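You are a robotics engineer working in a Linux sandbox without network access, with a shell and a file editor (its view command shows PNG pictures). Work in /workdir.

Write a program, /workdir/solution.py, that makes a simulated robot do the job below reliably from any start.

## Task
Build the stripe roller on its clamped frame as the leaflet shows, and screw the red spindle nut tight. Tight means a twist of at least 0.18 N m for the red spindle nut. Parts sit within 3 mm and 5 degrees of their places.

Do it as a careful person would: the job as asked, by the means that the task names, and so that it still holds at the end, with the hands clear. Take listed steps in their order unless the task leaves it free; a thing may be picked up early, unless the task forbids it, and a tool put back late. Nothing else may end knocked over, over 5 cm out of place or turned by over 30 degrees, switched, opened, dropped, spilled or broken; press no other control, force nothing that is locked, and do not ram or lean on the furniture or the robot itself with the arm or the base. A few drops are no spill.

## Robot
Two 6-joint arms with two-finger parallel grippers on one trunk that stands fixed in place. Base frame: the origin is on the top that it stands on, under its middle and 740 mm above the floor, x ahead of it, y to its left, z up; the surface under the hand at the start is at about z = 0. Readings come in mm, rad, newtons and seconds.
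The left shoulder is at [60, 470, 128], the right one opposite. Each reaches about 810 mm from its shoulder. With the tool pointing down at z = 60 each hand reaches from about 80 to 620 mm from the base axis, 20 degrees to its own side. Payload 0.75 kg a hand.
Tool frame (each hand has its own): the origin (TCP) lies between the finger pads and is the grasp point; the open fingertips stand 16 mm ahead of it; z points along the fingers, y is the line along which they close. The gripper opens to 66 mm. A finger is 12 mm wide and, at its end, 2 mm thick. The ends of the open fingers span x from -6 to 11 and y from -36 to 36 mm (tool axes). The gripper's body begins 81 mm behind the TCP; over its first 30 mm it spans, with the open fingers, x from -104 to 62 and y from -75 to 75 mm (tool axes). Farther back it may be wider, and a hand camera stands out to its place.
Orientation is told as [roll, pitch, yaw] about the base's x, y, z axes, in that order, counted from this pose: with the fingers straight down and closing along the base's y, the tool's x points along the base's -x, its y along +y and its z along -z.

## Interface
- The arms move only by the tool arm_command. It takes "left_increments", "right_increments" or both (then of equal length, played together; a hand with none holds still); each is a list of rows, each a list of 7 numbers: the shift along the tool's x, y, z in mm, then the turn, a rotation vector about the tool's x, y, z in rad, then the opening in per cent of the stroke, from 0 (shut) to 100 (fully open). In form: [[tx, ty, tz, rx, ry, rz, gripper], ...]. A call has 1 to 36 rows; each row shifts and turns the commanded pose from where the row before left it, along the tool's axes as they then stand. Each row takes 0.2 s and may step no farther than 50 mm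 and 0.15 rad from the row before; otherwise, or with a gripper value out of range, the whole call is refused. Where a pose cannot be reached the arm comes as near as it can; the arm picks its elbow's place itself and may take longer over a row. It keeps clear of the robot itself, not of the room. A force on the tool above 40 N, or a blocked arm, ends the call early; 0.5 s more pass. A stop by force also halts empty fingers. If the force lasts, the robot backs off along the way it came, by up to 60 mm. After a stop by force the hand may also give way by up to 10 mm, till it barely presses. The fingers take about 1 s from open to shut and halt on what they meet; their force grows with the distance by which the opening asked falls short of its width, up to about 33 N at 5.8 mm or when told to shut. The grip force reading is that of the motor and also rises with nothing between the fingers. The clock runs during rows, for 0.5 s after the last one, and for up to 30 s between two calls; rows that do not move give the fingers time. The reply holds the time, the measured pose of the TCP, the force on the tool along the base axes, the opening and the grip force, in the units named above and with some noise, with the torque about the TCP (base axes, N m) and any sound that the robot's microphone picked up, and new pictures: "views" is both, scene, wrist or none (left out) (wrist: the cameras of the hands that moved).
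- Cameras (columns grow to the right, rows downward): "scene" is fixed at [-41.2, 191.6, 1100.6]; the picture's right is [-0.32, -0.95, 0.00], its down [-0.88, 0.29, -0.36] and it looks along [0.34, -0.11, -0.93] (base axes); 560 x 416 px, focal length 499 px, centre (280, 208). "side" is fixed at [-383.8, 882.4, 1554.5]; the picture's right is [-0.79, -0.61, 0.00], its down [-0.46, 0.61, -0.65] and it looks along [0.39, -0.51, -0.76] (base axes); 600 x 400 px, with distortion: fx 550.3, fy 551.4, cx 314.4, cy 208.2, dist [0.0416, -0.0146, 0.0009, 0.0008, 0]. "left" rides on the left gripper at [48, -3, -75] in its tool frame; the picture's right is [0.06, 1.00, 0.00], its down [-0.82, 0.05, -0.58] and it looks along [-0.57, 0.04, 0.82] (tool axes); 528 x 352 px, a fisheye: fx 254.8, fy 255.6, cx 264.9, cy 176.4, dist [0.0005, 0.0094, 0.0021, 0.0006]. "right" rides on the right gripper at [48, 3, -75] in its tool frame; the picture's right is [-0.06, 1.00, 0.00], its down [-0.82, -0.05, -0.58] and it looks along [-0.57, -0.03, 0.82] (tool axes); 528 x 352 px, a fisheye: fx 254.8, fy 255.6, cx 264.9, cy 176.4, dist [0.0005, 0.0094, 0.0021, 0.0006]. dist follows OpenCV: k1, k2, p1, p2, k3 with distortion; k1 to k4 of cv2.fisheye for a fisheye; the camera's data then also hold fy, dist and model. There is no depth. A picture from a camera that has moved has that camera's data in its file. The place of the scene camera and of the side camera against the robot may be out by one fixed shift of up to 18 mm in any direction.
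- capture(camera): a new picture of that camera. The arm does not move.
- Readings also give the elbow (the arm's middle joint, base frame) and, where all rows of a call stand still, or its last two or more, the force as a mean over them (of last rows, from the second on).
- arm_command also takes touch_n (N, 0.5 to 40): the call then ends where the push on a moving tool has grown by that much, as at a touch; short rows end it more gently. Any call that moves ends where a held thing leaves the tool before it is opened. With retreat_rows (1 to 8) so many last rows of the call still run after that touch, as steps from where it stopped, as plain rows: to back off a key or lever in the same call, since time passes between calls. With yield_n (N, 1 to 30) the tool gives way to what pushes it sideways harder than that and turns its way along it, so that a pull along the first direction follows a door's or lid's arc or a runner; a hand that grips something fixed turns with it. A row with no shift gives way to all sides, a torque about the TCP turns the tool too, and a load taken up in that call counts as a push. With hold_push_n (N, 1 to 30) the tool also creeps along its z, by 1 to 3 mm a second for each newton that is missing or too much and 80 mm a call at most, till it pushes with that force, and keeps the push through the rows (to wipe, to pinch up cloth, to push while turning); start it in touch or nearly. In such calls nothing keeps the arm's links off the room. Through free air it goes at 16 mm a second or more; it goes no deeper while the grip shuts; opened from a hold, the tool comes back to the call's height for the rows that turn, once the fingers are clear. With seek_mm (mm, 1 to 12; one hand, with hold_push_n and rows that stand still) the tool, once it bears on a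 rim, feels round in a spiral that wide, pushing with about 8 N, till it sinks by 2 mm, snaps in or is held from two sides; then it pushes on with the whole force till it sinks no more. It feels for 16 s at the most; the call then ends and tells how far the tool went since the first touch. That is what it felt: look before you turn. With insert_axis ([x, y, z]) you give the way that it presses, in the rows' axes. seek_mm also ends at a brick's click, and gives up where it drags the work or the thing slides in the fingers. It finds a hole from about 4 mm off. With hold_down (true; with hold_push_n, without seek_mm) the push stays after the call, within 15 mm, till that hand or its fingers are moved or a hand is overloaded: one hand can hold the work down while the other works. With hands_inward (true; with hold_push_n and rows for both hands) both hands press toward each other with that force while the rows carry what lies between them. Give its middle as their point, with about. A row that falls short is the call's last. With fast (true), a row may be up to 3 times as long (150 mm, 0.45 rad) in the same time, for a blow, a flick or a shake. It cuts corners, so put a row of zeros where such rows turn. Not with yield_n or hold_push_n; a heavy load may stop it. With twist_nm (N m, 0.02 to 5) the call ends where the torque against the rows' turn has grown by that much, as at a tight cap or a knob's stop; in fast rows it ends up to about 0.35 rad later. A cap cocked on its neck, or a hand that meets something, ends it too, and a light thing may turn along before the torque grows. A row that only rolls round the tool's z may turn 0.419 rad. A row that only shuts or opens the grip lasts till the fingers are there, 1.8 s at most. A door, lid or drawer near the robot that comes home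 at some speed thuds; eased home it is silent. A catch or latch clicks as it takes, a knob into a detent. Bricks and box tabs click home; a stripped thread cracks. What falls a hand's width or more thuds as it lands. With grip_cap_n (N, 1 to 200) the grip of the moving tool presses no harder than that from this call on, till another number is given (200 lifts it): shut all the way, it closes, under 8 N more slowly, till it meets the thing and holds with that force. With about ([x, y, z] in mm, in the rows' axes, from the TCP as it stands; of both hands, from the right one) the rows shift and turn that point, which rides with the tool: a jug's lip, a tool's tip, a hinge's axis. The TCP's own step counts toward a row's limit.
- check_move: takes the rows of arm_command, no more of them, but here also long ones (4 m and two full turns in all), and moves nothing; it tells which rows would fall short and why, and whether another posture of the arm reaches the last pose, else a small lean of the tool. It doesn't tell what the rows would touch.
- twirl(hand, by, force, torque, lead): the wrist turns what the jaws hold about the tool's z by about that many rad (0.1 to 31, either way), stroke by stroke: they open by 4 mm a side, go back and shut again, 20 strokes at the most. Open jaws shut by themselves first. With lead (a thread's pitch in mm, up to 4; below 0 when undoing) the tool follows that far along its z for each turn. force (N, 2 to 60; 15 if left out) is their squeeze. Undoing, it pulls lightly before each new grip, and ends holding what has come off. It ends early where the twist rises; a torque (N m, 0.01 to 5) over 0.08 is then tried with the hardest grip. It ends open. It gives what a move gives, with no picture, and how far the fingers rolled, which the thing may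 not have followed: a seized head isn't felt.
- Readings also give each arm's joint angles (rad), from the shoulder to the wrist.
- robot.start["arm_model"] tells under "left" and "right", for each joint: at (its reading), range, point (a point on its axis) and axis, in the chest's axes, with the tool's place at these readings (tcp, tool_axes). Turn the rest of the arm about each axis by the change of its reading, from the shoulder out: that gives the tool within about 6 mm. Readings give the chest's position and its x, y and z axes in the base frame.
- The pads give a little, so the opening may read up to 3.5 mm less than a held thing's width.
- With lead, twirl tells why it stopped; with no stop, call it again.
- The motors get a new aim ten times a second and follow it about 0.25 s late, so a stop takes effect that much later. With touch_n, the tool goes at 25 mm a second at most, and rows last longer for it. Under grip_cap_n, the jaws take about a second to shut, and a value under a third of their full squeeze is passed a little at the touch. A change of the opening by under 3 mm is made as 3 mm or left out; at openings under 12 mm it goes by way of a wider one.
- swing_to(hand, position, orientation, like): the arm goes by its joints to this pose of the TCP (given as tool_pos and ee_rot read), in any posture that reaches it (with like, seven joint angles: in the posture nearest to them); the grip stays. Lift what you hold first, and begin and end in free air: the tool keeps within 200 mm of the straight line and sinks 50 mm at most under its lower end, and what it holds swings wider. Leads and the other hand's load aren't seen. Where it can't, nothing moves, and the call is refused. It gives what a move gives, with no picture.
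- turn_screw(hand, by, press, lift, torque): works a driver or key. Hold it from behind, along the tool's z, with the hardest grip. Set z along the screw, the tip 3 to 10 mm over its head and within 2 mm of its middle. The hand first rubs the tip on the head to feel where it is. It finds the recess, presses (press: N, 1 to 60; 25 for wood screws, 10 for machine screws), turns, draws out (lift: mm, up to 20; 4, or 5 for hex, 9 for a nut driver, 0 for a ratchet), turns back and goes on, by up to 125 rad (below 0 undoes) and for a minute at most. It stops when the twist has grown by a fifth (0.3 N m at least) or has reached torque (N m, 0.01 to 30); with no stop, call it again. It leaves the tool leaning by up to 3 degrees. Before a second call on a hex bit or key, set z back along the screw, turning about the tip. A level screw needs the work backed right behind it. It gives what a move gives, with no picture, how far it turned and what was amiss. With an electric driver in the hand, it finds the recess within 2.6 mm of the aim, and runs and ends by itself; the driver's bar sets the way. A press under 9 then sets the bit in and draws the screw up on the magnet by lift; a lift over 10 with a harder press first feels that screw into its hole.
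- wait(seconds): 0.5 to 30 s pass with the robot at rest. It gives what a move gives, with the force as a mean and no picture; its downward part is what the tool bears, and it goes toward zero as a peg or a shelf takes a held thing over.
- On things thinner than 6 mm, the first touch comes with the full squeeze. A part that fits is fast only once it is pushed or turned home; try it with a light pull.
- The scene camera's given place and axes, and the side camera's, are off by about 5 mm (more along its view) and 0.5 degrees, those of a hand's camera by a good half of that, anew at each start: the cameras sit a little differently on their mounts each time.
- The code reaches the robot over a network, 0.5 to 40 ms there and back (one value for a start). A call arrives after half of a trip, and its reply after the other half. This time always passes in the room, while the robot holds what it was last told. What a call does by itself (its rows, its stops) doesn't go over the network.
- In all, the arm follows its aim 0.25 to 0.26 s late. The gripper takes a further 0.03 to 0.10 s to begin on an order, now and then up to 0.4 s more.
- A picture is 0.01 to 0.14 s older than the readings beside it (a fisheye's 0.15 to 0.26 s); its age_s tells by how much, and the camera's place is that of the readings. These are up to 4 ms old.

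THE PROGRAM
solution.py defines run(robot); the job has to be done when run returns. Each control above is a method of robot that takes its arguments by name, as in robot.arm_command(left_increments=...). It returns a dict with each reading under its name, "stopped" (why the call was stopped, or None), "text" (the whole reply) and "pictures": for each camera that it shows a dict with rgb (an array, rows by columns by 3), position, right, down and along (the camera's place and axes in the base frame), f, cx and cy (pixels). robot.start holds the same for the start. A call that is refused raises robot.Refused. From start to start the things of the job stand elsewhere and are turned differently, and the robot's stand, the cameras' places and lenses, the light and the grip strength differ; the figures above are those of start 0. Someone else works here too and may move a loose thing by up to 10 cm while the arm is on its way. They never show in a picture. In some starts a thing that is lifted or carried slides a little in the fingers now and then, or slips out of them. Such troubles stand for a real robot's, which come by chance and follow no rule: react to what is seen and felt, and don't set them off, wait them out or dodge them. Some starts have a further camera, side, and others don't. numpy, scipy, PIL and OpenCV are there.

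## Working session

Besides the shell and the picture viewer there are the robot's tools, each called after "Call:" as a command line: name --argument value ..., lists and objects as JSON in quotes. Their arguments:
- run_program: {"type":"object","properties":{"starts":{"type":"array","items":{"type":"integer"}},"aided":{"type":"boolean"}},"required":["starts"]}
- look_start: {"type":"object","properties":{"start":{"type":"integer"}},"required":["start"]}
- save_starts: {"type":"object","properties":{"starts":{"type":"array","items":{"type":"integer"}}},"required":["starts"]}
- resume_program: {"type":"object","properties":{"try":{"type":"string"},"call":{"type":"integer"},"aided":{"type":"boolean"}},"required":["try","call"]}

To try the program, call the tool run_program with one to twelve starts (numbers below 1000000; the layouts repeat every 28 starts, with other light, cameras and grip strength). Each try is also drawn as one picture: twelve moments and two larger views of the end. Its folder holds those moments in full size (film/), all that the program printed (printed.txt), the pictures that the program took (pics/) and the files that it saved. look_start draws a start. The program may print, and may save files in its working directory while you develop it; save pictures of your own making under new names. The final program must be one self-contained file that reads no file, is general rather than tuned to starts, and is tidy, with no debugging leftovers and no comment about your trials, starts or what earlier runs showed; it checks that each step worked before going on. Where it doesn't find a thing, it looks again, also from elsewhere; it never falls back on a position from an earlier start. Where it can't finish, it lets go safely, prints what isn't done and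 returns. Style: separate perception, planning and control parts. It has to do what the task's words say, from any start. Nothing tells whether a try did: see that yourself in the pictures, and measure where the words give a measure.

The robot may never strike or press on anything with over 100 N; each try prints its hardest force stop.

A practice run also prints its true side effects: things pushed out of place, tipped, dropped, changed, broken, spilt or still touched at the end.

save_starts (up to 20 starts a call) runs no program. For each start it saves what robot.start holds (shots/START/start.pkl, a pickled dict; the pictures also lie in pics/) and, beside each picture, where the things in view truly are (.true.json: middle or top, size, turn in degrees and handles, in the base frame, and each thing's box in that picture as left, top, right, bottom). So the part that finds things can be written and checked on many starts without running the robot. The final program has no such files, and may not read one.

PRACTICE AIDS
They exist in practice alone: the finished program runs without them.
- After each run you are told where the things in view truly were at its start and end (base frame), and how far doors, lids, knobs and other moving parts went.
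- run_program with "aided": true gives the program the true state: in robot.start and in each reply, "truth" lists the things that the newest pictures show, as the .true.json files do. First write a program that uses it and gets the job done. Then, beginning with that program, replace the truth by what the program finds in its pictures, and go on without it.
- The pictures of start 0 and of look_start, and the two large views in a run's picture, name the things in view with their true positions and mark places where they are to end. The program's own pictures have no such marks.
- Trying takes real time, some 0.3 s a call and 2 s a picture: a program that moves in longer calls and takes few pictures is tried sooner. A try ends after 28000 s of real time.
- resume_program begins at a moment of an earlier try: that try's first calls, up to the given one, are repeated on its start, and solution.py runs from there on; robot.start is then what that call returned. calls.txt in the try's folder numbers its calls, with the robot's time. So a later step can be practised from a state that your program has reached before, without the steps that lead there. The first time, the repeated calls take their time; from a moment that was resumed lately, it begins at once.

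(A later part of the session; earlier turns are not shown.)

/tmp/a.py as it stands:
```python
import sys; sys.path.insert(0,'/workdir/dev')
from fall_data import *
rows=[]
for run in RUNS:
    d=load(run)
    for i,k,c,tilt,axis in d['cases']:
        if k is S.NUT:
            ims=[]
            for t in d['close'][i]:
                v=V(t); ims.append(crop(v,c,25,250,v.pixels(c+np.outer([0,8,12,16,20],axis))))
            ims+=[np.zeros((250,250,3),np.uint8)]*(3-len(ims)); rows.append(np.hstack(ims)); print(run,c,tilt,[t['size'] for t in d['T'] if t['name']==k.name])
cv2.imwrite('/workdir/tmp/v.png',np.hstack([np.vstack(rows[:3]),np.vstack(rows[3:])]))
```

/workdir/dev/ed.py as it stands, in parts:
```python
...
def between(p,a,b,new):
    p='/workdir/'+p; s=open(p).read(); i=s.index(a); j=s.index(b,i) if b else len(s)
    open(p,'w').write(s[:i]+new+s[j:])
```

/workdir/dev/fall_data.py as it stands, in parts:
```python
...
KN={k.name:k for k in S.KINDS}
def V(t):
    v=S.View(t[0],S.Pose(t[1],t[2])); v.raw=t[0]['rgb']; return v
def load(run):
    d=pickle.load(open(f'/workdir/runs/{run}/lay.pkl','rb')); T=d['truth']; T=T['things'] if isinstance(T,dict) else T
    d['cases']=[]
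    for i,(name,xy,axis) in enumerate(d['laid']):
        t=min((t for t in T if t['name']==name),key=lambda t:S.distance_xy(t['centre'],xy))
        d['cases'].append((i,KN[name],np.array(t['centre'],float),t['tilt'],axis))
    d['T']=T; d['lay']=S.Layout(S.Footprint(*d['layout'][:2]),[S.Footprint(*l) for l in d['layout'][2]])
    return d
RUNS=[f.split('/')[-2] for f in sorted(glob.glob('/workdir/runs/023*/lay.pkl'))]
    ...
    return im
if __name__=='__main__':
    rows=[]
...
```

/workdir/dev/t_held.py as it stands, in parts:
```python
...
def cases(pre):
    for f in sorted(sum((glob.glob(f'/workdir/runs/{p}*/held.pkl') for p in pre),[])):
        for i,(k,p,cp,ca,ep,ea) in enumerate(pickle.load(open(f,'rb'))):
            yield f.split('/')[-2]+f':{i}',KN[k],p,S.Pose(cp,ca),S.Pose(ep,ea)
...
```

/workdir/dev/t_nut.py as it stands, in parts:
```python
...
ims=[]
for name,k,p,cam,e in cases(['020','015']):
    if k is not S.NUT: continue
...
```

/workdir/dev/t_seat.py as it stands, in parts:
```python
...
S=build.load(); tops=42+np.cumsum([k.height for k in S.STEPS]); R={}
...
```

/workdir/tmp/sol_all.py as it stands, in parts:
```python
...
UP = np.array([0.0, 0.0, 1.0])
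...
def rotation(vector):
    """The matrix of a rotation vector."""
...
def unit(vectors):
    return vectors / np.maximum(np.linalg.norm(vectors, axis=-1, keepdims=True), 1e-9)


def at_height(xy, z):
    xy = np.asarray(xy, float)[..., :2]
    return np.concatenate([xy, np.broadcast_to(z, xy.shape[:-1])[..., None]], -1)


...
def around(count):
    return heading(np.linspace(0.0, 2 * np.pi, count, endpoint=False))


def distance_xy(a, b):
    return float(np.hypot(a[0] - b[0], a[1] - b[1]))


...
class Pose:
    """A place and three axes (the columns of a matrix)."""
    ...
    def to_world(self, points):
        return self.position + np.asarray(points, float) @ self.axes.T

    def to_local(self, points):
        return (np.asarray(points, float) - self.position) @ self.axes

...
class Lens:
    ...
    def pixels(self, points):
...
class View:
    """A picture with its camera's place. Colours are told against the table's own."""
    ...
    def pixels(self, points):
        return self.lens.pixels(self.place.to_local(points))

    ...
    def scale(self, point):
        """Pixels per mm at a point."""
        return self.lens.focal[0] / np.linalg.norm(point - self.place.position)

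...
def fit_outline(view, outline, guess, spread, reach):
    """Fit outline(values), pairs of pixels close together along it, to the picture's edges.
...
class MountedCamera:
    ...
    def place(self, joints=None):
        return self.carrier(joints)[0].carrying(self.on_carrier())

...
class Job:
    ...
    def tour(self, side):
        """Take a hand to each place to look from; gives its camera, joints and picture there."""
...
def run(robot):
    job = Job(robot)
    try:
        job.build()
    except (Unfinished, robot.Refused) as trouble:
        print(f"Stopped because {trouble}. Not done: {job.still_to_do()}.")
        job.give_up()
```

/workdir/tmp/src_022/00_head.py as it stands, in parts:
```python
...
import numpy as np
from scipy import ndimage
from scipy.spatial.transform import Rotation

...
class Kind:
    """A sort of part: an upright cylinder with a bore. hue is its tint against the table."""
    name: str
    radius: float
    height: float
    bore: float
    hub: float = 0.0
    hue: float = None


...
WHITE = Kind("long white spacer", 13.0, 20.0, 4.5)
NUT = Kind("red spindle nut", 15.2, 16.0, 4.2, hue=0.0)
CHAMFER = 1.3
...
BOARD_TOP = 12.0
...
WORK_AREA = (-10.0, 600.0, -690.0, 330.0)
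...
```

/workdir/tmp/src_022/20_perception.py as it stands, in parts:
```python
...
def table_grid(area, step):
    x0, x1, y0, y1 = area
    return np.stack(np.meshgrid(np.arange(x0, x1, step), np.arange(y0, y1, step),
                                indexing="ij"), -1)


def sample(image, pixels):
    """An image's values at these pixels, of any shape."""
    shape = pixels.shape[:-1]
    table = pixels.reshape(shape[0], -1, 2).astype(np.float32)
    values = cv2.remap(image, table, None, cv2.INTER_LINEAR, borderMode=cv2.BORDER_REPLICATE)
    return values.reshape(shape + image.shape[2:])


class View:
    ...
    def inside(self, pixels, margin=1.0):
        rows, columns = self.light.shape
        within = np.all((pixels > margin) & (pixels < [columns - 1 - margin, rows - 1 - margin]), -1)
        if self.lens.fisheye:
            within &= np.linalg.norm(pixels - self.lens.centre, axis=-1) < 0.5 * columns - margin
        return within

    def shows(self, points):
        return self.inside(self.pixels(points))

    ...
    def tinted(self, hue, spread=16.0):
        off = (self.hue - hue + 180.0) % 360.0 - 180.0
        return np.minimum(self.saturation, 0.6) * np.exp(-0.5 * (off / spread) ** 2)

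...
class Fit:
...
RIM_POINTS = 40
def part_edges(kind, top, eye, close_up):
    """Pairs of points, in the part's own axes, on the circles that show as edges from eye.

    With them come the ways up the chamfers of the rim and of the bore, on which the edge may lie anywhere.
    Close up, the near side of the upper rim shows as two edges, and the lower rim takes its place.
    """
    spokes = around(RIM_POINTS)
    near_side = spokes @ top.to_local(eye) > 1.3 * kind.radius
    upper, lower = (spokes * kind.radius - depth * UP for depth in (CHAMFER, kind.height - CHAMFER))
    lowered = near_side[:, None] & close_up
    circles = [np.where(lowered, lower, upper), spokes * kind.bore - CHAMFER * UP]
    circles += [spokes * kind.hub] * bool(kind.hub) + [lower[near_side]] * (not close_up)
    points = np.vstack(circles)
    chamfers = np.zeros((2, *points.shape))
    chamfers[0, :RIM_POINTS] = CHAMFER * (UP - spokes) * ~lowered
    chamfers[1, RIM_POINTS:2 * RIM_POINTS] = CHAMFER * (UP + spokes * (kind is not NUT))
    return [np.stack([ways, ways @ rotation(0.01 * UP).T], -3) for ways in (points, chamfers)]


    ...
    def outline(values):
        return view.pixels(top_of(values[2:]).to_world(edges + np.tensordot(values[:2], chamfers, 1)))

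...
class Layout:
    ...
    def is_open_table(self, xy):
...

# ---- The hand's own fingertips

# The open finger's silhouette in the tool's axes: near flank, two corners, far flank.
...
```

```bash
cd /workdir && cat > dev/t_nut3.py <<'E'
import sys; sys.path.insert(0,'/workdir/dev')
from t_held import *
np.set_printoptions(precision=2)
data=[(name,S.View(p,cam),e) for name,k,p,cam,e in cases(['020','021']) if k is S.NUT]
for R,ud,ld,br,bd in [(15.2,1.0,14.7,4.2,1.0),(15.2,1.0,10.0,4.2,0.0),(15.6,1.0,10.0,4.25,0),(16,1.0,10,4.25,0),(16,1.3,9.7,4.25,0),(16,1.3,9.7,4.3,0.3),(15.8,1.0,10.5,4.25,0),(16,0.6,10.4,4.25,0)]:
  res=[]
  for name,v,e in data:
    def top_of(values): return S.Pose(e.position + values[:3], S.rotation([0.0, values[3], 0.0]) @ e.axes)
    sp=S.around(60); near=(sp@e.to_local(v.place.position)>1.3*R)[:,None]
    pts=np.vstack([np.where(near,sp*R-ld*S.UP,sp*R-ud*S.UP),sp*br-bd*S.UP]); pts=np.stack([pts,pts@S.rotation(0.01*S.UP).T])
    f=S.fit_outline(v,lambda val:v.pixels(top_of(val).to_world(pts)),(0,0,0,0),(3,1.5,3,0.03),3*v.scale(e.position))
    res.append([*f.values[:3],np.degrees(f.values[3]),*f.support.reshape(2,-1).mean(1),abs(e.axes[0,2])>.15])
  res=np.array(res); t=res[:,-1]>0
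  print((R,ud,ld,br,bd),'upright',res[~t,:6].mean(0),res[~t,:4].std(0),'tilted',res[t,:6].mean(0),res[t,:4].std(0))
E
python3 dev/t_nut3.py; grep -h "twist_nm" runs/021_start10[56]/trace.txt | head -3 | cut -c1-120
```

```text
(15.2, 1.0, 14.7, 4.2, 1.0) upright [-0.17 -0.02 -0.24  0.18  0.76  0.87] [0.56 0.15 1.03 0.64] tilted [ 0.2  -0.   -0.2   0.07  0.62  0.92] [1.7  0.19 3.06 0.77]
(15.2, 1.0, 10.0, 4.2, 0.0) upright [ 1.64  0.13 -2.33 -0.02  0.68  0.87] [0.57 0.16 1.13 0.73] tilted [ 1.63  0.06 -1.89 -0.51  0.71  0.86] [0.5  0.18 1.48 0.98]
(15.6, 1.0, 10.0, 4.25, 0) upright [ 0.75  0.05 -0.78  0.41  0.7   0.88] [0.5  0.15 0.99 0.5 ] tilted [ 0.78  0.02 -0.35 -0.39  0.71  0.89] [0.42 0.19 1.33 0.85]
(16, 1.0, 10, 4.25, 0) upright [-0.1  -0.03  0.7   0.73  0.72  0.88] [0.51 0.15 0.99 0.41] tilted [-0.03 -0.02  1.12 -0.55  0.69  0.91] [0.42 0.19 1.28 0.72]
(16, 1.3, 9.7, 4.25, 0) upright [ 0.15 -0.01  0.28  0.17  0.73  0.88] [0.51 0.15 0.99 0.4 ] tilted [ 0.2  -0.01  0.67 -0.9   0.71  0.88] [0.48 0.19 1.24 0.85]
(16, 1.3, 9.7, 4.3, 0.3) upright [ 0.02 -0.02  0.2   1.03  0.73  0.88] [0.48 0.15 0.98 0.38] tilted [ 0.2  -0.01  0.44 -0.18  0.71  0.9 ] [0.6  0.18 1.32 0.78]
(15.8, 1.0, 10.5, 4.25, 0) upright [ 0.18 -0.    0.21  0.29  0.69  0.88] [0.53 0.15 1.01 0.49] tilted [ 0.13 -0.02  0.79 -0.68  0.7   0.9 ] [0.43 0.19 1.48 0.9 ]
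(16, 0.6, 10.4, 4.25, 0) upright [-0.47 -0.05  1.3   1.59  0.7   0.87] [0.54 0.15 1.01 0.51] tilted [-0.35 -0.04  1.73 -0.07  0.71  0.92] [0.43 0.19 1.42 0.55]
 #283 t513 r n29 [330.0, -180.9, 198.9] op30.1 g17.8 F[2.3, 3.7, 11.0] Tz0.04 {'hold_push_n': 3.0, 'twist_nm': 0.15}  
 #289 t530 r n24 [330.2, -181.0, 201.9] op31.0 g18.8 F[0.0, 0.1, 3.3] Tz0.06 {'twist_nm': 0.1}  
 #294 t546 r n23 [330.6, -180.2, 200.7] op30.1 g17.7 F[-0.4, -1.3, 1.1] Tz0.04 {'twist_nm': 0.1}  
```

```bash
cd /workdir && python3 - <<'E'
import sys; sys.path.insert(0,'/workdir/dev'); from ed import *
sub('src/00_head.py',('''    """A sort of part: an upright cylinder with a bore. hue is its tint against the table."""''','''    """A sort of part: a cylinder with a bore. hue is its tint against the table.

    hub is the radius of a grey middle; boss is the length, at the underside, that is only half as wide.
    """'''),
("    hub: float = 0.0\n","    hub: float = 0.0\n    boss: float = 0.0\n"),
('NUT = Kind("red spindle nut", 15.2, 16.0, 4.2, hue=0.0)','NUT = Kind("red spindle nut", 16.0, 16.0, 4.25, boss=5.0, hue=0.0)'),
("from scipy import ndimage\n","from scipy import ndimage, optimize\n"))
sub('src/20_perception.py',("for depth in (CHAMFER, kind.height - CHAMFER))","for depth in (CHAMFER, kind.height - kind.boss - CHAMFER))"),
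("    circles = [np.where(lowered, lower, upper), spokes * kind.bore - CHAMFER * UP]\n","    bore_chamfer = 0.0 if kind is NUT else CHAMFER\n    circles = [np.where(lowered, lower, upper), spokes * kind.bore - bore_chamfer * UP]\n"),
("CHAMFER * (UP + spokes * (kind is not NUT))","bore_chamfer * (UP + spokes)"),
('''# ---- The hand's own fingertips
''','''# ---- Parts that have fallen askew


def likeness(view, kind):
    """How much each pixel has this kind's tone; about 1 more on the part than beside it."""
    if kind.hue is not None:
        return np.minimum(view.tinted(kind.hue, 12.0) / 0.4, 1.0)
    return (view.light - view.table_light) * (2.0 if kind is WHITE else -2.0) - 3.0 * view.saturation


def fallen_places(views, kind, is_unexplained):
    """Places where a blob of this kind's tone and size shows in the views, the clearest first."""
    grid = table_grid(WORK_AREA, 3.0)
    size = math.sqrt(kind.radius * kind.height) / 4.5
    blobs = []
    for view in views:
        pixels = view.pixels(at_height(grid, 0.8 * kind.radius))
        plane = sample(likeness(view, kind), pixels)
        middle = cv2.GaussianBlur(plane, (0, 0), 0.5 * size)
        rim = np.array([ndimage.shift(middle, step[:2], order=0, mode="nearest")
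                        for step in around(8) * (kind.radius + 9.0) / 3.0])
        blobs.append(np.where(view.inside(pixels, 8.0), (middle - np.sort(rim, 0)[-2]).clip(0.0, 1.0), np.nan))
    score = np.nansum(blobs, 0) / (np.isfinite(blobs).sum(0) + 1.0) * is_unexplained(grid)
    peaks = (score == ndimage.maximum_filter(score, 9)) & (score > 0.1)
    return grid[peaks][np.argsort(-score[peaks])], -np.sort(-score[peaks])


class Silhouette:
    """Scores poses of a part near a place by how its silhouette stands out in one view."""

    def __init__(self, view, kind, place):
        self.view = view
        half = 0.5 * kind.height
        self.drums = np.array([[around(20) * radius + height * UP for height in heights] for radius, heights in (
            (kind.radius - 0.4, (kind.boss - half, half)), (0.5 * kind.radius, (-half, half)))])
        scale = view.scale(place)
        self.zoom = 1.0 / scale
        self.corner = view.pixels(place) - (kind.radius + 24.0) * scale
        cells = np.arange(2 * kind.radius + 48.0) * scale
        self.tone = sample(likeness(view, kind), self.corner + np.stack(np.meshgrid(cells, cells), -1))

    def score(self, middle):
        mask = np.zeros(self.tone.shape, np.uint8)
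        for drum in (self.view.pixels(middle.to_world(self.drums)) - self.corner) * self.zoom:
            hull = cv2.convexHull((16 * drum.reshape(-1, 2)).astype(np.int32))
            cv2.fillConvexPoly(mask, hull, 255, cv2.LINE_AA, 4)
        mask = mask.astype(np.float32) / 255
        contour = mask - cv2.GaussianBlur(mask, (0, 0), 3.0)
        return float((contour * self.tone).sum() / max((contour * mask).sum(), 1.0))


def fit_fallen(views, kind, place):
    """The pose of the middle of a part that lies anyhow near this place, and how clearly it shows."""
    point = at_height(place, kind.radius)
    silhouettes = [Silhouette(view, kind, point) for view in views if view.inside(view.pixels(point), 20.0)]

    def pose_of(values):
        return Pose(values[:3], rotation(np.array([*values[3:], 0.0]) / kind.radius))

    def cost(values):
        return -np.mean([silhouette.score(pose_of(values)) for silhouette in silhouettes] or [0.0])

    guesses = [np.r_[point[:2], kind.radius * math.sin(lean) + 0.5 * kind.height * abs(math.cos(lean)) + floor,
                     lean * kind.radius * way[:2]]
               for lean, floor in ((0.5 * np.pi, 0.0), (0.5, 0.0), (0.1, BOARD_TOP)) for way in around(12)]
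    fits = [optimize.minimize(cost, guess, method="Nelder-Mead", options={
        "initial_simplex": guess + np.vstack([np.zeros(5), 4.0 * np.eye(5)]), "xatol": 0.3, "fatol": 0.005})
        for guess in sorted(guesses, key=cost)[:5]]
    best = min(fits, key=lambda fit: fit.fun)
    return pose_of(best.x), -best.fun


# ---- The hand's own fingertips
'''))
E
python3 dev/t_parts.py 0 40 | grep nut;  python3 dev/t_seat.py 2>&1 | tail -1; sed -i "s/cases(\['020','015'\])/cases(['020','021'])/" /tmp/a.py dev/t_nut.py; python3 dev/t_nut.py 2>/dev/null | sed 's/.*final//' | paste - - -
cat > dev/t_fall.py <<'E'
import sys,time; sys.path.insert(0,'/workdir/dev')
from fall_data import *
def one(run):
    d=load(run); tour=[V(d['scene'])]+[V(t) for t in d['tour']]; out=[]
    for i,k,c,tilt,axis in d['cases']:
        others=[(KN[t['name']],np.array(t['centre'])) for t in d['T'] if t['name'] in KN and S.distance_xy(t['centre'],c)>1]
        def unexplained(g):
            ok=S.replace(d['lay'],frame=None).is_open_table(g)&(np.linalg.norm(g-d['spindle'][:2],axis=-1)>15)
            for kk,p in others: ok&=np.linalg.norm(g-p[:2],axis=-1)>kk.radius+3
            return ok
        t=time.time(); P,sc=S.fallen_places(tour,k,unexplained); dist=np.linalg.norm(P-c[:2],axis=1); r=int(np.argmin(dist)) if len(P) else -1
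        line=f'{run[4:]} {k.name.split()[1][:4]} tilt{tilt} '
        if r<0 or dist[r]>15: out.append(line+f'NOT FOUND {sc[:3]}'); continue
        line+=f'rank{r} d{dist[r]:.0f} s{sc[r]:.2f} other{np.delete(sc,r)[:2]} '
        for views in (tour,[V(t) for t in d['close'][i]]):
            pose,q=S.fit_fallen(views,k,P[r]); a=pose.axes[:,2]
            err=np.degrees(np.arccos(a@axis if k is S.NUT else abs(a@axis))) if tilt==90 else np.degrees(np.arccos(abs(a[2])))-tilt
            line+=f'| {(pose.position-c).round(0)} {err:.0f}° q{q:.2f} '
        for j in [j for j in range(len(P)) if j!=r][:1]: line+=f'| false {P[j]} q{S.fit_fallen(tour,k,P[j])[1]:.2f}'
        out.append(line+f' {time.time()-t:.0f}s')
    return out
if __name__=='__main__':
    from multiprocessing import Pool
    for o in Pool(2).map(one,RUNS): print('\n'.join(o))
E
python3 dev/t_fall.py
```

```text
scene  spindle nut hit 39 miss 1 false 2 | c [0.8  0.86 0.92] q [0.81 0.87 0.94] | false c [0.55 0.56] q [0.52 0.54]
right  spindle nut hit 22 miss 1 false 0 | c [0.88 0.89 0.91] q [0.86 0.89 0.93] | false c  q 
left  spindle nut hit 4 miss 0 false 0 | c [0.83 0.83 0.85] q [0.82 0.82 0.87] | false c  q 
(9, 'scan1') red spindle nu -0.3/0.79       -0.6/0.77       -0.8/0.90     
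 [0.2 0.  2.1] -0.1 q0.69	 [-0.6  0.1 -0.1] 0.5 q0.66	 [-0.1 -0.1 -0.2] 0.7 q0.75
 [-0.2  0.2  1. ] 0.5 q0.74	 [0.2 0.2 1.3] -0.1 q0.72	 [-0.7  0.2  2.4] 0.7 q0.66
 [-0.5  0.1  1.1] 0.3 q0.71	 [ 1.3  0.2 -1.8] -0.7 q0.66	 [-0.9 -0.1  1.7] 0.6 q0.74
 [ 0.5  0.1 -1.2] 0.2 q0.71	 [-0.4 -0.2  0.7] -0.6 q0.72	 [-0.4 -0.  -0.8] 1.1 q0.77
 [ 1.1  0.  -0.1] 1.0 q0.72	 [ 0.4  0.  -1.9] 0.7 q0.75	 [-0.2 -0.1 -1.1] -5.8 q0.73
 [ 0.2 -0.  -1.2] 0.8 q0.73	 [ 0.5 -0.   1.2] 0.2 q0.78	 [ 0.3 -0.1 -0.5] -0.0 q0.76
 [-0.3 -0.   1.1] 0.2 q0.67	 [0.7 0.3 0.4] 0.4 q0.74	 [0.9 0.  0.5] 0.4 q0.68
 [ 0.4 -0.3  0.2] 0.4 q0.78	 [ 0.5 -0.   0.8] -0.0 q0.71	 [ 0.3 -0.2 -0.2] 0.9 q0.71
 [0.  0.2 0.2] 0.3 q0.72	 [ 0.  -0.1  1.6] -0.3 q0.76	 [-0.3 -0.1  1.5] 0.1 q0.68
 [0.6 0.2 0.1] 1.2 q0.77	 [ 0.4  0.1 -0.4] 0.2 q0.70	 [ 0.4 -0.1  1.2] 0.9 q0.77
 [-0.3 -0.1  1. ] 0.9 q0.69	 [ 0.8 -0.3  0.7] 1.1 q0.85	 [-0.2 -0.3  1.1] 0.3 q0.64
start0 end tilt90 rank0 d6 s0.60 other[0.42 0.15] | [-3.  1.  0.] 5° q0.59 | [-2.  1. -0.] 2° q0.78 | false [326. 225.] q0.30 3s
start0 blac tilt90 rank0 d6 s0.80 other[0.3  0.29] | [-0.  0. -3.] 30° q0.67 | [-1. -1. -4.] 33° q0.66 | false [338. 294.] q0.31 2s
start0 whit tilt90 rank0 d2 s0.26 other[0.15 0.15] | [-3.  1.  2.] 4° q0.40 | [-1.  1. -1.] 2° q0.99 | false [338. 243.] q0.32 2s
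start0 blue tilt90 rank2 d11 s0.21 other[0.32 0.22] | [ -5. -11. -10.] 82° q0.20 | [-1. -1. -3.] 5° q0.37 | false [224. 315.] q0.20 4s
start0 yell tilt90 rank0 d4 s0.33 other[0.25 0.23] | [-4.  1. -3.] 2° q0.37 | [-2.  0. -3.] 2° q0.58 | false [128. 123.] q0.32 4s
start0 spin tilt90 rank0 d4 s0.52 other[0.11 0.1 ] | [-3.  0. -0.] 2° q0.48 | [-2.  1. -0.] 2° q0.84 | false [212. -33.] q0.05 4s
start0 blac tilt41 rank0 d5 s0.38 other[0.3  0.26] | [-2. -1. -4.] 24° q0.55 | [ 2. -2. -1.] 21° q0.51 | false [338. 294.] q0.31 3s
start0 blue tilt21 NOT FOUND [0.32 0.29 0.2 ]
start13 end tilt90 rank0 d7 s0.65 other[0.42 0.29] | [-5.  2. -1.] 2° q0.61 | [-5.  1.  0.] 1° q0.85 | false [323. 225.] q0.34 3s
start13 blac tilt90 rank2 d7 s0.26 other[0.29 0.27] | [ 2.  3. -2.] 6° q0.19 | [ 3.  2. -3.] 26° q0.67 | false [ 116. -375.] q0.24 2s
start13 whit tilt90 rank0 d7 s0.53 other[0.28 0.19] | [-3.  1. -0.] 5° q0.66 | [-3.  1.  0.] 3° q1.28 | false [509. 318.] q0.50 3s
start13 blue tilt90 rank1 d12 s0.30 other[0.34 0.23] | [ -9. -16. -15.] 88° q0.17 | [-4.  0. -5.] 4° q0.40 | false [221. 318.] q0.22 4s
start13 yell tilt90 rank0 d6 s0.49 other[0.2  0.17] | [-6.  3.  1.] 54° q0.27 | [-3.  2. -3.] 2° q0.58 | false [431. 273.] q0.18 4s
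start13 spin tilt90 rank0 d6 s0.32 other[] | [1. 5. 3.] 9° q0.31 | [3. 6. 7.] 6° q0.81  1s
start13 blue tilt0 NOT FOUND [0.35 0.34 0.32]
start13 blac tilt44 rank0 d4 s0.39 other[0.29 0.27] | [1. 5. 0.] 36° q0.59 | [-3.  5.  8.] 8° q0.52 | false [ 116. -375.] q0.24 3s
start17 end tilt90 rank0 d6 s0.58 other[0.38 0.15] | [-5.  0.  1.] 2° q0.49 | [-5. -0. -0.] 1° q0.86 | false [335. 219.] q0.33 3s
start17 blac tilt90 rank0 d10 s0.81 other[0.32 0.26] | [-10.   2.  -1.] 4° q0.71 | [-10.   2.  -1.] 4° q0.99 | false [338. 294.] q0.32 3s
start17 whit tilt90 rank0 d4 s0.48 other[0.17 0.16] | [-7. -2.  1.] 2° q0.52 | [ 1. -4.  0.] 75° q0.00 | false [ 320. -162.] q0.49 4s
start17 blue tilt90 NOT FOUND [0.26 0.25 0.17]
start17 yell tilt90 rank0 d4 s0.32 other[0.2  0.19] | [-7. -1. -3.] 5° q0.42 | [-8.  2. -2.] 7° q0.53 | false [434. 267.] q0.16 3s
start17 spin tilt90 rank0 d9 s0.67 other[0.1] | [-6.  1.  0.] 2° q0.61 | [-10.   2.  -0.] 177° q0.70 | false [209. -30.] q0.05 3s
start17 end tilt0 rank2 d6 s0.23 other[0.38 0.28] | [-8. -1. -1.] 11° q0.34 | [-8. -1. -1.] 8° q0.49 | false [335. 219.] q0.33 3s
start2 end tilt90 rank0 d0 s0.48 other[0.44 0.23] | [ 0. -1.  2.] 3° q0.54 | [ 1. -1.  1.] 1° q0.77 | false [332. 225.] q0.33 3s
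start2 blac tilt90 rank0 d5 s0.71 other[0.42 0.35] | [ 2.  1. -2.] 6° q0.94 | [ 2.  1. -0.] 2° q0.83 | false [ 380. -135.] q0.82 3s
start2 whit tilt90 rank0 d9 s0.35 other[0.21 0.2 ] | [-2.  5.  9.] 59° q0.40 | [3. 3. 1.] 86° q0.74 | false [ 326. -153.] q0.59 3s
start2 blue tilt90 rank0 d14 s0.36 other[0.31 0.22] | [ 5. -3. -5.] 12° q0.23 | [ 0.  1. -4.] 3° q0.41 | false [230. 309.] q0.21 4s
start2 yell tilt90 rank1 d6 s0.24 other[0.24 0.21] | [ 0. -2. -2.] 7° q0.35 | [  0.  -3. -10.] 82° q0.42 | false [431. 270.] q0.19 3s
start2 spin tilt90 rank0 d0 s0.16 other[0.11] | [-2. -0.  4.] 12° q0.23 | [ 1. -1.  3.] 4° q0.80 | false [218. -36.] q0.06 2s
start2 blac tilt36 rank0 d8 s0.72 other[0.35 0.27] | [ 2. -1. -1.] 6° q0.82 | [12.  3.  0.] 28° q0.65 | false [344. 294.] q0.38 3s
start6 end tilt90 rank0 d3 s0.76 other[0.33 0.23] | [-1. -0.  0.] 3° q0.62 | [-1. -0. -1.] 1° q0.84 | false [335. 171.] q0.29 3s
start6 blac tilt90 rank0 d4 s0.60 other[0.34 0.27] | [-3. -0. -3.] 7° q0.62 | [-3. -1. -3.] 1° q0.93 | false [338. 246.] q0.34 3s
start6 whit tilt90 rank0 d4 s0.37 other[0.25 0.19] | [1. 0. 5.] 9° q0.31 | [ 0. -0. -1.] 8° q0.66 | false [335. 192.] q0.32 2s
start6 blue tilt90 rank0 d9 s0.35 other[0.29 0.17] | [ 5. -4. -4.] 16° q0.23 | [ 1. -1. -5.] 4° q0.42 | false [224. 261.] q0.15 5s
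start6 yell tilt90 rank1 d3 s0.25 other[0.27 0.22] | [ 0. -2. -2.] 3° q0.37 | [-1.  2. -3.] 11° q0.53 | false [431. 291.] q0.15 4s
start6 spin tilt90 rank0 d1 s0.61 other[] | [-1.  0.  1.] 2° q0.54 | [-1.  0. -0.] 1° q0.81  2s
start9 end tilt90 rank0 d6 s0.59 other[0.36 0.12] | [ 2. -3.  0.] 2° q0.50 | [ 1. -2. -1.] 2° q0.85 | false [332. 222.] q0.27 3s
start9 blac tilt90 rank0 d13 s0.68 other[0.67 0.33] | [-1. -4. -1.] 10° q0.74 | [-2. -4. -2.] 4° q0.89 | false [ 371. -135.] q0.97 4s
start9 whit tilt90 rank0 d5 s0.29 other[0.19 0.17] | [ 3. -2.  5.] 24° q0.32 | [ 1. -4. -1.] 3° q0.78 | false [ 437. -255.] q0.23 3s
start9 blue tilt90 NOT FOUND [0.41 0.24 0.23]
start9 yell tilt90 rank0 d10 s0.50 other[0.26 0.22] | [-3. -3. -1.] 6° q0.45 | [-6. -3. -8.] 71° q0.41 | false [440. 264.] q0.15 4s
start9 spin tilt90 rank0 d11 s0.32 other[0.11] | [-4. -4.  1.] 8° q0.35 | [-4. -4.  1.] 2° q0.86 | false [215. -36.] q0.06 3s
start9 end tilt24 rank2 d2 s0.22 other[0.36 0.23] | [-2. -4. -0.] -2° q0.33 | [-2. -4. -2.] -2° q0.44 | false [332. 222.] q0.27 2s
start9 blac tilt41 rank4 d1 s0.75 other[0.75 0.75] | [ 0. -5. -1.] 10° q0.97 | [-0. -5. -1.] 13° q1.02 | false [ 368. -126.] q0.97 3s
```

```bash
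cd /workdir && cat > /tmp/a.py <<'E'
import sys; sys.path.insert(0,'/workdir/dev')
from fall_data import *
for run in RUNS:
    d=load(run); line=run
    for i,k,c,tilt,axis in d['cases']:
        if k.hue is None or tilt!=90: continue
        H=[]
        for t in d['close'][i]+[d['scene']]:
            v=V(t); p=v.pixels(c).round().astype(int); h=int(k.radius*v.scale(c)); sl=np.s_[max(p[1]-h,0):p[1]+h,max(p[0]-h,0):p[0]+h]
            m=(v.saturation[sl]>.25)&(np.abs((v.hue[sl]-k.hue+180)%360-180)<45)
            if m.sum()>10: H.append([*np.percentile(v.hue[sl][m],[15,85]),100*np.median(v.saturation[sl][m])])
        line+=f' {k.name.split()[1][:4]} {np.mean(H,0).round().astype(int)}'
    print(line)
E
python3 /tmp/a.py
```

```text
023_start0 end [-45 -28  88] blue [108 126  44] yell [-78 -68  81] spin [-4 -1 81]
023_start13 end [-46 -29  83] blue [110 126  43] yell [-78 -70  81] spin [-4 -1 74]
023_start17 end [-45 -31  85] blue [110 126  44] yell [-78 -65  88] spin [-6 -3 87]
023_start2 end [-45 -30  87] blue [108 127  43] yell [-78 -63  78] spin [-6 -1 87]
023_start6 end [-41 -27  78] blue [109 126  45] yell [-79 -68  81] spin [-4  0 74]
023_start9 end [-42 -29  74] blue [112 126  41] yell [-79 -71  84] spin [-4 -1 82]
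```

```bash
cd /workdir && python3 - <<'E'
import sys; sys.path.insert(0,'/workdir/dev'); from ed import *
between('src/20_perception.py','def likeness','# ---- The hand\'s own fingertips','''def likeness(view, kind):
    """How much each pixel has this kind's tone; about 1 more on the part than beside it."""
    if kind.hue is not None:
        return 2.0 * view.tinted(kind.hue, 20.0)
    return (view.light - view.table_light) * (2.0 if kind is WHITE else -2.0) - 3.0 * view.saturation


def find_blobs(views, kind, is_unexplained):
    """Places where a blob of this kind's tone and size shows in the views, the clearest first."""
    step = 3.0
    grid = table_grid(WORK_AREA, step)
    total, count = 0.0, 1.0
    for view in views:
        pixels = view.pixels(at_height(grid, 0.8 * kind.radius))
        middle = cv2.GaussianBlur(sample(likeness(view, kind), pixels), (0, 0), 0.35 * kind.radius / step)
        beside = np.sort([ndimage.shift(middle, way[:2] * (kind.radius + 9.0) / step, order=0, mode="nearest")
                          for way in around(8)], 0)[-3]
        shown = view.inside(pixels, 8.0)
        total, count = total + (middle - beside).clip(0.0, 0.6) * shown, count + shown
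    score = total / count * is_unexplained(grid)
    peaks = (score == ndimage.maximum_filter(score, 11)) & (score > 0.1)
    return grid[peaks][np.argsort(-score[peaks])], -np.sort(-score[peaks])


class Strip:
    """Views of one camera as one tall picture, to fit an outline to all of them at once."""

    def __init__(self, views):
        self.views = views
        self.rgb = np.vstack([view.rgb for view in views])
        self.rows = len(views[0].rgb)

    def pixels(self, points_of_each):
        return np.concatenate([view.pixels(points).clip(0, [np.inf, self.rows - 1]) + [0, rank * self.rows]
                               for rank, (view, points) in enumerate(zip(self.views, points_of_each))], -2)

    def inside(self, pixels):
        return self.views[0].inside(pixels % [np.inf, self.rows])


def askew_edges(kind, eye):
    """Pairs of points on the circles that show from eye, all in a part's own axes about its middle."""
    spokes, half = around(RIM_POINTS), 0.5 * kind.height
    way = 1 if eye[2] > 0 else -1
    near, far = (half - CHAMFER, kind.boss + CHAMFER - half)[::way]
    circles = [spokes * kind.radius + near * UP, spokes[spokes @ eye > kind.radius] * kind.radius + far * UP]
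    if abs(unit(eye)[2]) > 0.25:
        inner = 0.5 * kind.radius if kind.boss and way < 0 else kind.hub
        circles += [spokes[::2] * radius + way * half * UP for radius in (kind.bore + 0.5, inner) if radius]
    points = np.vstack(circles)
    return np.stack([points, points @ rotation(0.01 * UP).T])


def fit_askew(views, kind, guess, reach):
    """The pose of a part's middle, near a guess, and how well edges run along its outline."""
    edges = [askew_edges(kind, guess.to_local(view.place.position)) for view in views]
    strip = Strip(views)

    def pose_of(values):
        return Pose(guess.position + values[:3], guess.axes @ rotation([*values[3:], 0.0]))

    fit = fit_outline(strip, lambda values: strip.pixels(map(pose_of(values).to_world, edges)),
                      np.zeros(5), (4.0, 4.0, 3.0, 0.2, 0.2), reach * views[0].scale(guess.position))
    return pose_of(fit.values), fit.support.mean()


def find_askew(views, kind, xy):
    """The same for a part that lies anyhow near this place: on its rim, against the board, on it or upside down."""
    fits = []
    for lean, floor, ways in ((0.5 * np.pi, 0.0, 16), (0.55, 0.0, 8), (0.0, BOARD_TOP, 1), (np.pi, 0.0, 1)):
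        middle = at_height(xy, floor + kind.radius * math.sin(lean) + 0.5 * kind.height * abs(math.cos(lean)))
        fits += [fit_askew(views, kind, Pose(middle, rotation(lean * way)), 6.0) for way in around(ways)]
    for kept in (8, 3):
        fits = [fit_askew(views, kind, pose, 3.0) for pose, _ in sorted(fits, key=lambda fit: -fit[1])[:kept]]
    return max(fits, key=lambda fit: fit[1])


''')
sub('src/00_head.py',("from scipy import ndimage, optimize\n","from scipy import ndimage\n"))
sub('dev/t_fall.py',("S.fallen_places(tour","S.find_blobs(tour"),("for views in (tour,[V(t) for t in d['close'][i]]):","for views in ([v for v in tour[1:] if v.shows(c)],[V(t) for t in d['close'][i]]):"),("S.fit_fallen(views,k,P[r])","S.find_askew(views,k,P[r])"),("q{S.fit_fallen(tour,k,P[j])[1]:.2f}","q{S.find_askew([v for v in tour[1:] if v.shows(S.at_height(P[j],10))] or tour[1:2],k,P[j])[1]:.2f}"))
E
python3 dev/t_fall.py
```

```text
multiprocessing.pool.RemoteTraceback: 
"""
Traceback (most recent call last):
  File "/workdir/dev/t_fall.py", line 16, in one
    pose,q=S.find_askew(views,k,P[r]); a=pose.axes[:,2]
           ~~~~~~~~~~~~^^^^^^^^^^^^^^
  File "/workdir/tmp/sol_all.py", line 676, in find_askew
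    fits += [fit_askew(views, kind, Pose(middle, rotation(lean * way)), 6.0) for way in around(ways)]
             ~~~~~~~~~^^^^^^^^^^^^^^^^^^^^^^^^^^^^^^^^^^^^^^^^^^^^^^^^^^^^^^
  File "/workdir/tmp/sol_all.py", line 661, in fit_askew
    strip = Strip(views)
  File "/workdir/tmp/sol_all.py", line 634, in __init__
    self.rgb = np.vstack([view.rgb for view in views])
               ~~~~~~~~~^^^^^^^^^^^^^^^^^^^^^^^^^^^^^^
ValueError: need at least one array to concatenate
"""

The above exception was the direct cause of the following exception:

Traceback (most recent call last):
  File "/workdir/dev/t_fall.py", line 24, in <module>
    for o in Pool(2).map(one,RUNS): print('\n'.join(o))
             ~~~~~~~~~~~^^^^^^^^^^
ValueError: need at least one array to concatenate
```

```bash
cd /workdir; ls; wc -l src/*; ls dev tmp | head -120; diff -r src tmp/src_022 | wc -l
```

```text
dev
pics
runs
shots
solution.py
src
start0
tmp
   71 src/00_head.py
  116 src/10_geometry.py
  591 src/20_perception.py
  286 src/30_model.py
  311 src/40_planning.py
  228 src/50_control.py
  420 src/60_job.py
 2023 total
dev:
an.py
build.py
drop.py
dry.py
dry2.py
e1.py
e2.py
e3.py
e4.py
ed.py
explib.py
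fall_data.py
fric.py
held_data.py
kfit.py
kfit2.py
kin.py
lay.py
lay_data.py
lg.py
mont.py
obs.py
p1.py
plot.py
replay.py
show_tp.py
t_fall.py
t_fix.py
t_guard.py
t_guardfit.py
t_guardfit2.py
t_held.py
t_leaf.py
t_nut.py
t_nut2.py
t_nut3.py
t_parts.py
t_plan.py
t_seat.py
t_slide.py
t_views.py
t_wall.py
t_wall2.py
t_wall3.py
wrap.py
x1.py
x2.py

tmp:
_c014_start0.py
_c014_start19.py
_c014_start2.py
_c014_start7.py
a.png
b
b.png
c1.py
c2.py
c3.py
c4.py
c5.py
c6.py
col.pkl
d0
d1
d3
fing_left-1.pkl
fing_left1.pkl
fing_right-1.pkl
fing_right1.pkl
held.pkl
log.pkl
m.png
obs0.pkl
obs12.pkl
obs25.pkl
obs28.pkl
p1.txt
p2.txt
plan_0.txt
plan_14.txt
plan_21.txt
plan_7.txt
poses28.pkl
s0_leaf.png
s0_right.png
s0_scene.png
sheet0.png
sheet1.png
sheet2.png
sheet3.png
sheet4.png
sol_014.py
sol_015.py
sol_020.py
sol_021.py
sol_all.py
src_022
tp.pkl
tp_new.txt
tp_old.txt
trace.txt
v.png
v.py
v2.py
views.pkl
z.py
246
```

```bash
cd /workdir; cat src/00_head.py src/10_geometry.py
```

```text
"""Build the stripe roller on its clamped frame and screw the spindle nut tight.

Lengths are in mm and angles in rad, in the base frame unless said otherwise.
The file has five parts: geometry, perception, the model of the arms, planning and control.
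"""
import heapq
import itertools
import math
from dataclasses import dataclass, field, replace

import cv2
import numpy as np
from scipy import ndimage
from scipy.spatial.transform import Rotation


@dataclass(frozen=True)
class Kind:
    """A sort of part: a cylinder with a bore. hue is its tint against the table.

    hub is the radius of a grey middle; boss is the length, at the underside, that is only half as wide.
    """
    name: str
    radius: float
    height: float
    bore: float
    hub: float = 0.0
    boss: float = 0.0
    hue: float = None


ORANGE = Kind("orange end disc", 20.0, 10.0, 4.5, hue=-38.0)
YELLOW = Kind("wide yellow ring", 26.5, 26.0, 4.5, hub=11.0, hue=-80.0)
BLUE = Kind("narrow blue ring", 26.5, 13.0, 4.5, hub=11.0, hue=126.0)
BLACK = Kind("short black spacer", 13.0, 10.0, 4.5)
WHITE = Kind("long white spacer", 13.0, 20.0, 4.5)
NUT = Kind("red spindle nut", 16.0, 16.0, 4.25, boss=5.0, hue=0.0)
CHAMFER = 1.3
KINDS = (YELLOW, BLUE, ORANGE, NUT, WHITE, BLACK)

# The leaflet's order, from the collar up.
STEPS = (ORANGE, YELLOW, BLACK, BLUE, WHITE, BLUE, BLACK, YELLOW, ORANGE, NUT)

# The frame, along its board from the board's middle, and above the table.
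BOARD_HALF = np.array([120.0, 35.5])
BOARD_TOP = 12.0
SPINDLE_ALONG = 80.5
SPINDLE_RADIUS = 4.0
COLLAR_TOP = 42.0
SPINDLE_SHOULDER = 178.0
THREAD_START = 187.5
SPINDLE_TOP = 199.0
HANDLE_ALONG = (-130.0, -16.0)
HANDLE_HEIGHT = 110.0

# A leaflet stands like a tent.
LEAFLET_HALF_WIDTH = 210.0
LEAFLET_DEPTH = 227.0
LEAFLET_HEIGHT = 312.0

# The part of the table where things are looked for: x from, x to, y from, y to.
WORK_AREA = (-10.0, 600.0, -690.0, 330.0)
NEAREST_WALL = 588.0

# The robot.
POST_FOOT, POST_FOOT_TOP = 48.0, 52.0
ARM_BASES = {"left": np.array([60.0, 470.0]), "right": np.array([60.0, -470.0])}
ARM_FOOT, ARM_FOOT_TOP = 107.0, 86.0
FINGERTIP = 16.0
FULL_OPENING = 66.0


# --------------------------------------------------------------------------------------
# Geometry
# --------------------------------------------------------------------------------------

UP = np.array([0.0, 0.0, 1.0])
POINTING_DOWN = np.diag([-1.0, 1.0, -1.0])


def rotation(vector):
    """The matrix of a rotation vector."""
    x, y, z = vector
    angle = math.sqrt(x * x + y * y + z * z)
    if angle < 1e-12:
        return np.eye(3)
    x, y, z = x / angle, y / angle, z / angle
    c, s = math.cos(angle), math.sin(angle)
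    t = 1.0 - c
    return np.array([[t * x * x + c, t * x * y - s * z, t * x * z + s * y],
                     [t * x * y + s * z, t * y * y + c, t * y * z - s * x],
                     [t * x * z - s * y, t * y * z + s * x, t * z * z + c]])


def rotation_vector(matrix):
    return Rotation.from_matrix(matrix).as_rotvec()


def turn_between(a, b):
    """The smallest rotation that takes one unit vector to another."""
    return rotation(unit(np.cross(a, b)) * math.acos(np.clip(a @ b, -1.0, 1.0)))


def orthonormal(matrix):
    u, _, vt = np.linalg.svd(matrix)
    return u @ vt


def unit(vectors):
    return vectors / np.maximum(np.linalg.norm(vectors, axis=-1, keepdims=True), 1e-9)


def at_height(xy, z):
    xy = np.asarray(xy, float)[..., :2]
    return np.concatenate([xy, np.broadcast_to(z, xy.shape[:-1])[..., None]], -1)


def heading(angle):
    """Level unit vectors at these angles from the x axis."""
    return np.stack([np.cos(angle), np.sin(angle), np.zeros_like(angle)], -1)


def around(count):
    return heading(np.linspace(0.0, 2 * np.pi, count, endpoint=False))


def distance_xy(a, b):
    return float(np.hypot(a[0] - b[0], a[1] - b[1]))


@dataclass
class Pose:
    """A place and three axes (the columns of a matrix)."""
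    position: np.ndarray
    axes: np.ndarray

    def to_world(self, points):
        return self.position + np.asarray(points, float) @ self.axes.T

    def to_local(self, points):
        return (np.asarray(points, float) - self.position) @ self.axes

    def carrying(self, local):
        return Pose(self.to_world(local.position), self.axes @ local.axes)

    def seeing(self, other):
        return Pose(self.to_local(other.position), self.axes.T @ other.axes)

    def shifted(self, shift):
        return Pose(self.position + shift, self.axes)


class Lens:
    """Turns points in a camera's axes into pixels, and pixels into rays."""

    def __init__(self, picture):
        self.focal = np.array([picture["f"], picture.get("fy", picture["f"])])
        self.centre = np.array([picture["cx"], picture["cy"]]) - 0.5
        self.fisheye = picture.get("model") == "fisheye"
        self.k = np.array(picture.get("dist", [0.0] * 5), float)

    def _fisheye_gain(self, angle):
        k, t = self.k, angle * angle
        return 1 + t * (k[0] + t * (k[1] + t * (k[2] + t * k[3])))

    def pixels(self, points):
        if self.fisheye:
            off_axis = np.hypot(points[..., 0], points[..., 1]) + 1e-9
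            angle = np.arctan2(off_axis, points[..., 2])
            flat = points[..., :2] * (angle * self._fisheye_gain(angle) / off_axis)[..., None]
        else:
            k = self.k
            x, y = (points[..., i] / np.maximum(points[..., 2], 1.0) for i in (0, 1))
            r = x * x + y * y
            gain = 1 + r * (k[0] + r * (k[1] + r * k[4]))
            flat = np.stack([x * gain + 2 * k[2] * x * y + k[3] * (r + 2 * x * x),
                             y * gain + k[2] * (r + 2 * y * y) + 2 * k[3] * x * y], -1)
        return flat * self.focal + self.centre

    def fisheye_rays(self, pixels):
        flat = (np.asarray(pixels, float) - self.centre) / self.focal
        seen = np.linalg.norm(flat, axis=-1, keepdims=True) + 1e-9
        angle = seen
        for _ in range(8):
            angle = seen / self._fisheye_gain(angle)
        return np.concatenate([flat * np.sin(angle) / seen, np.cos(angle)], -1)
```

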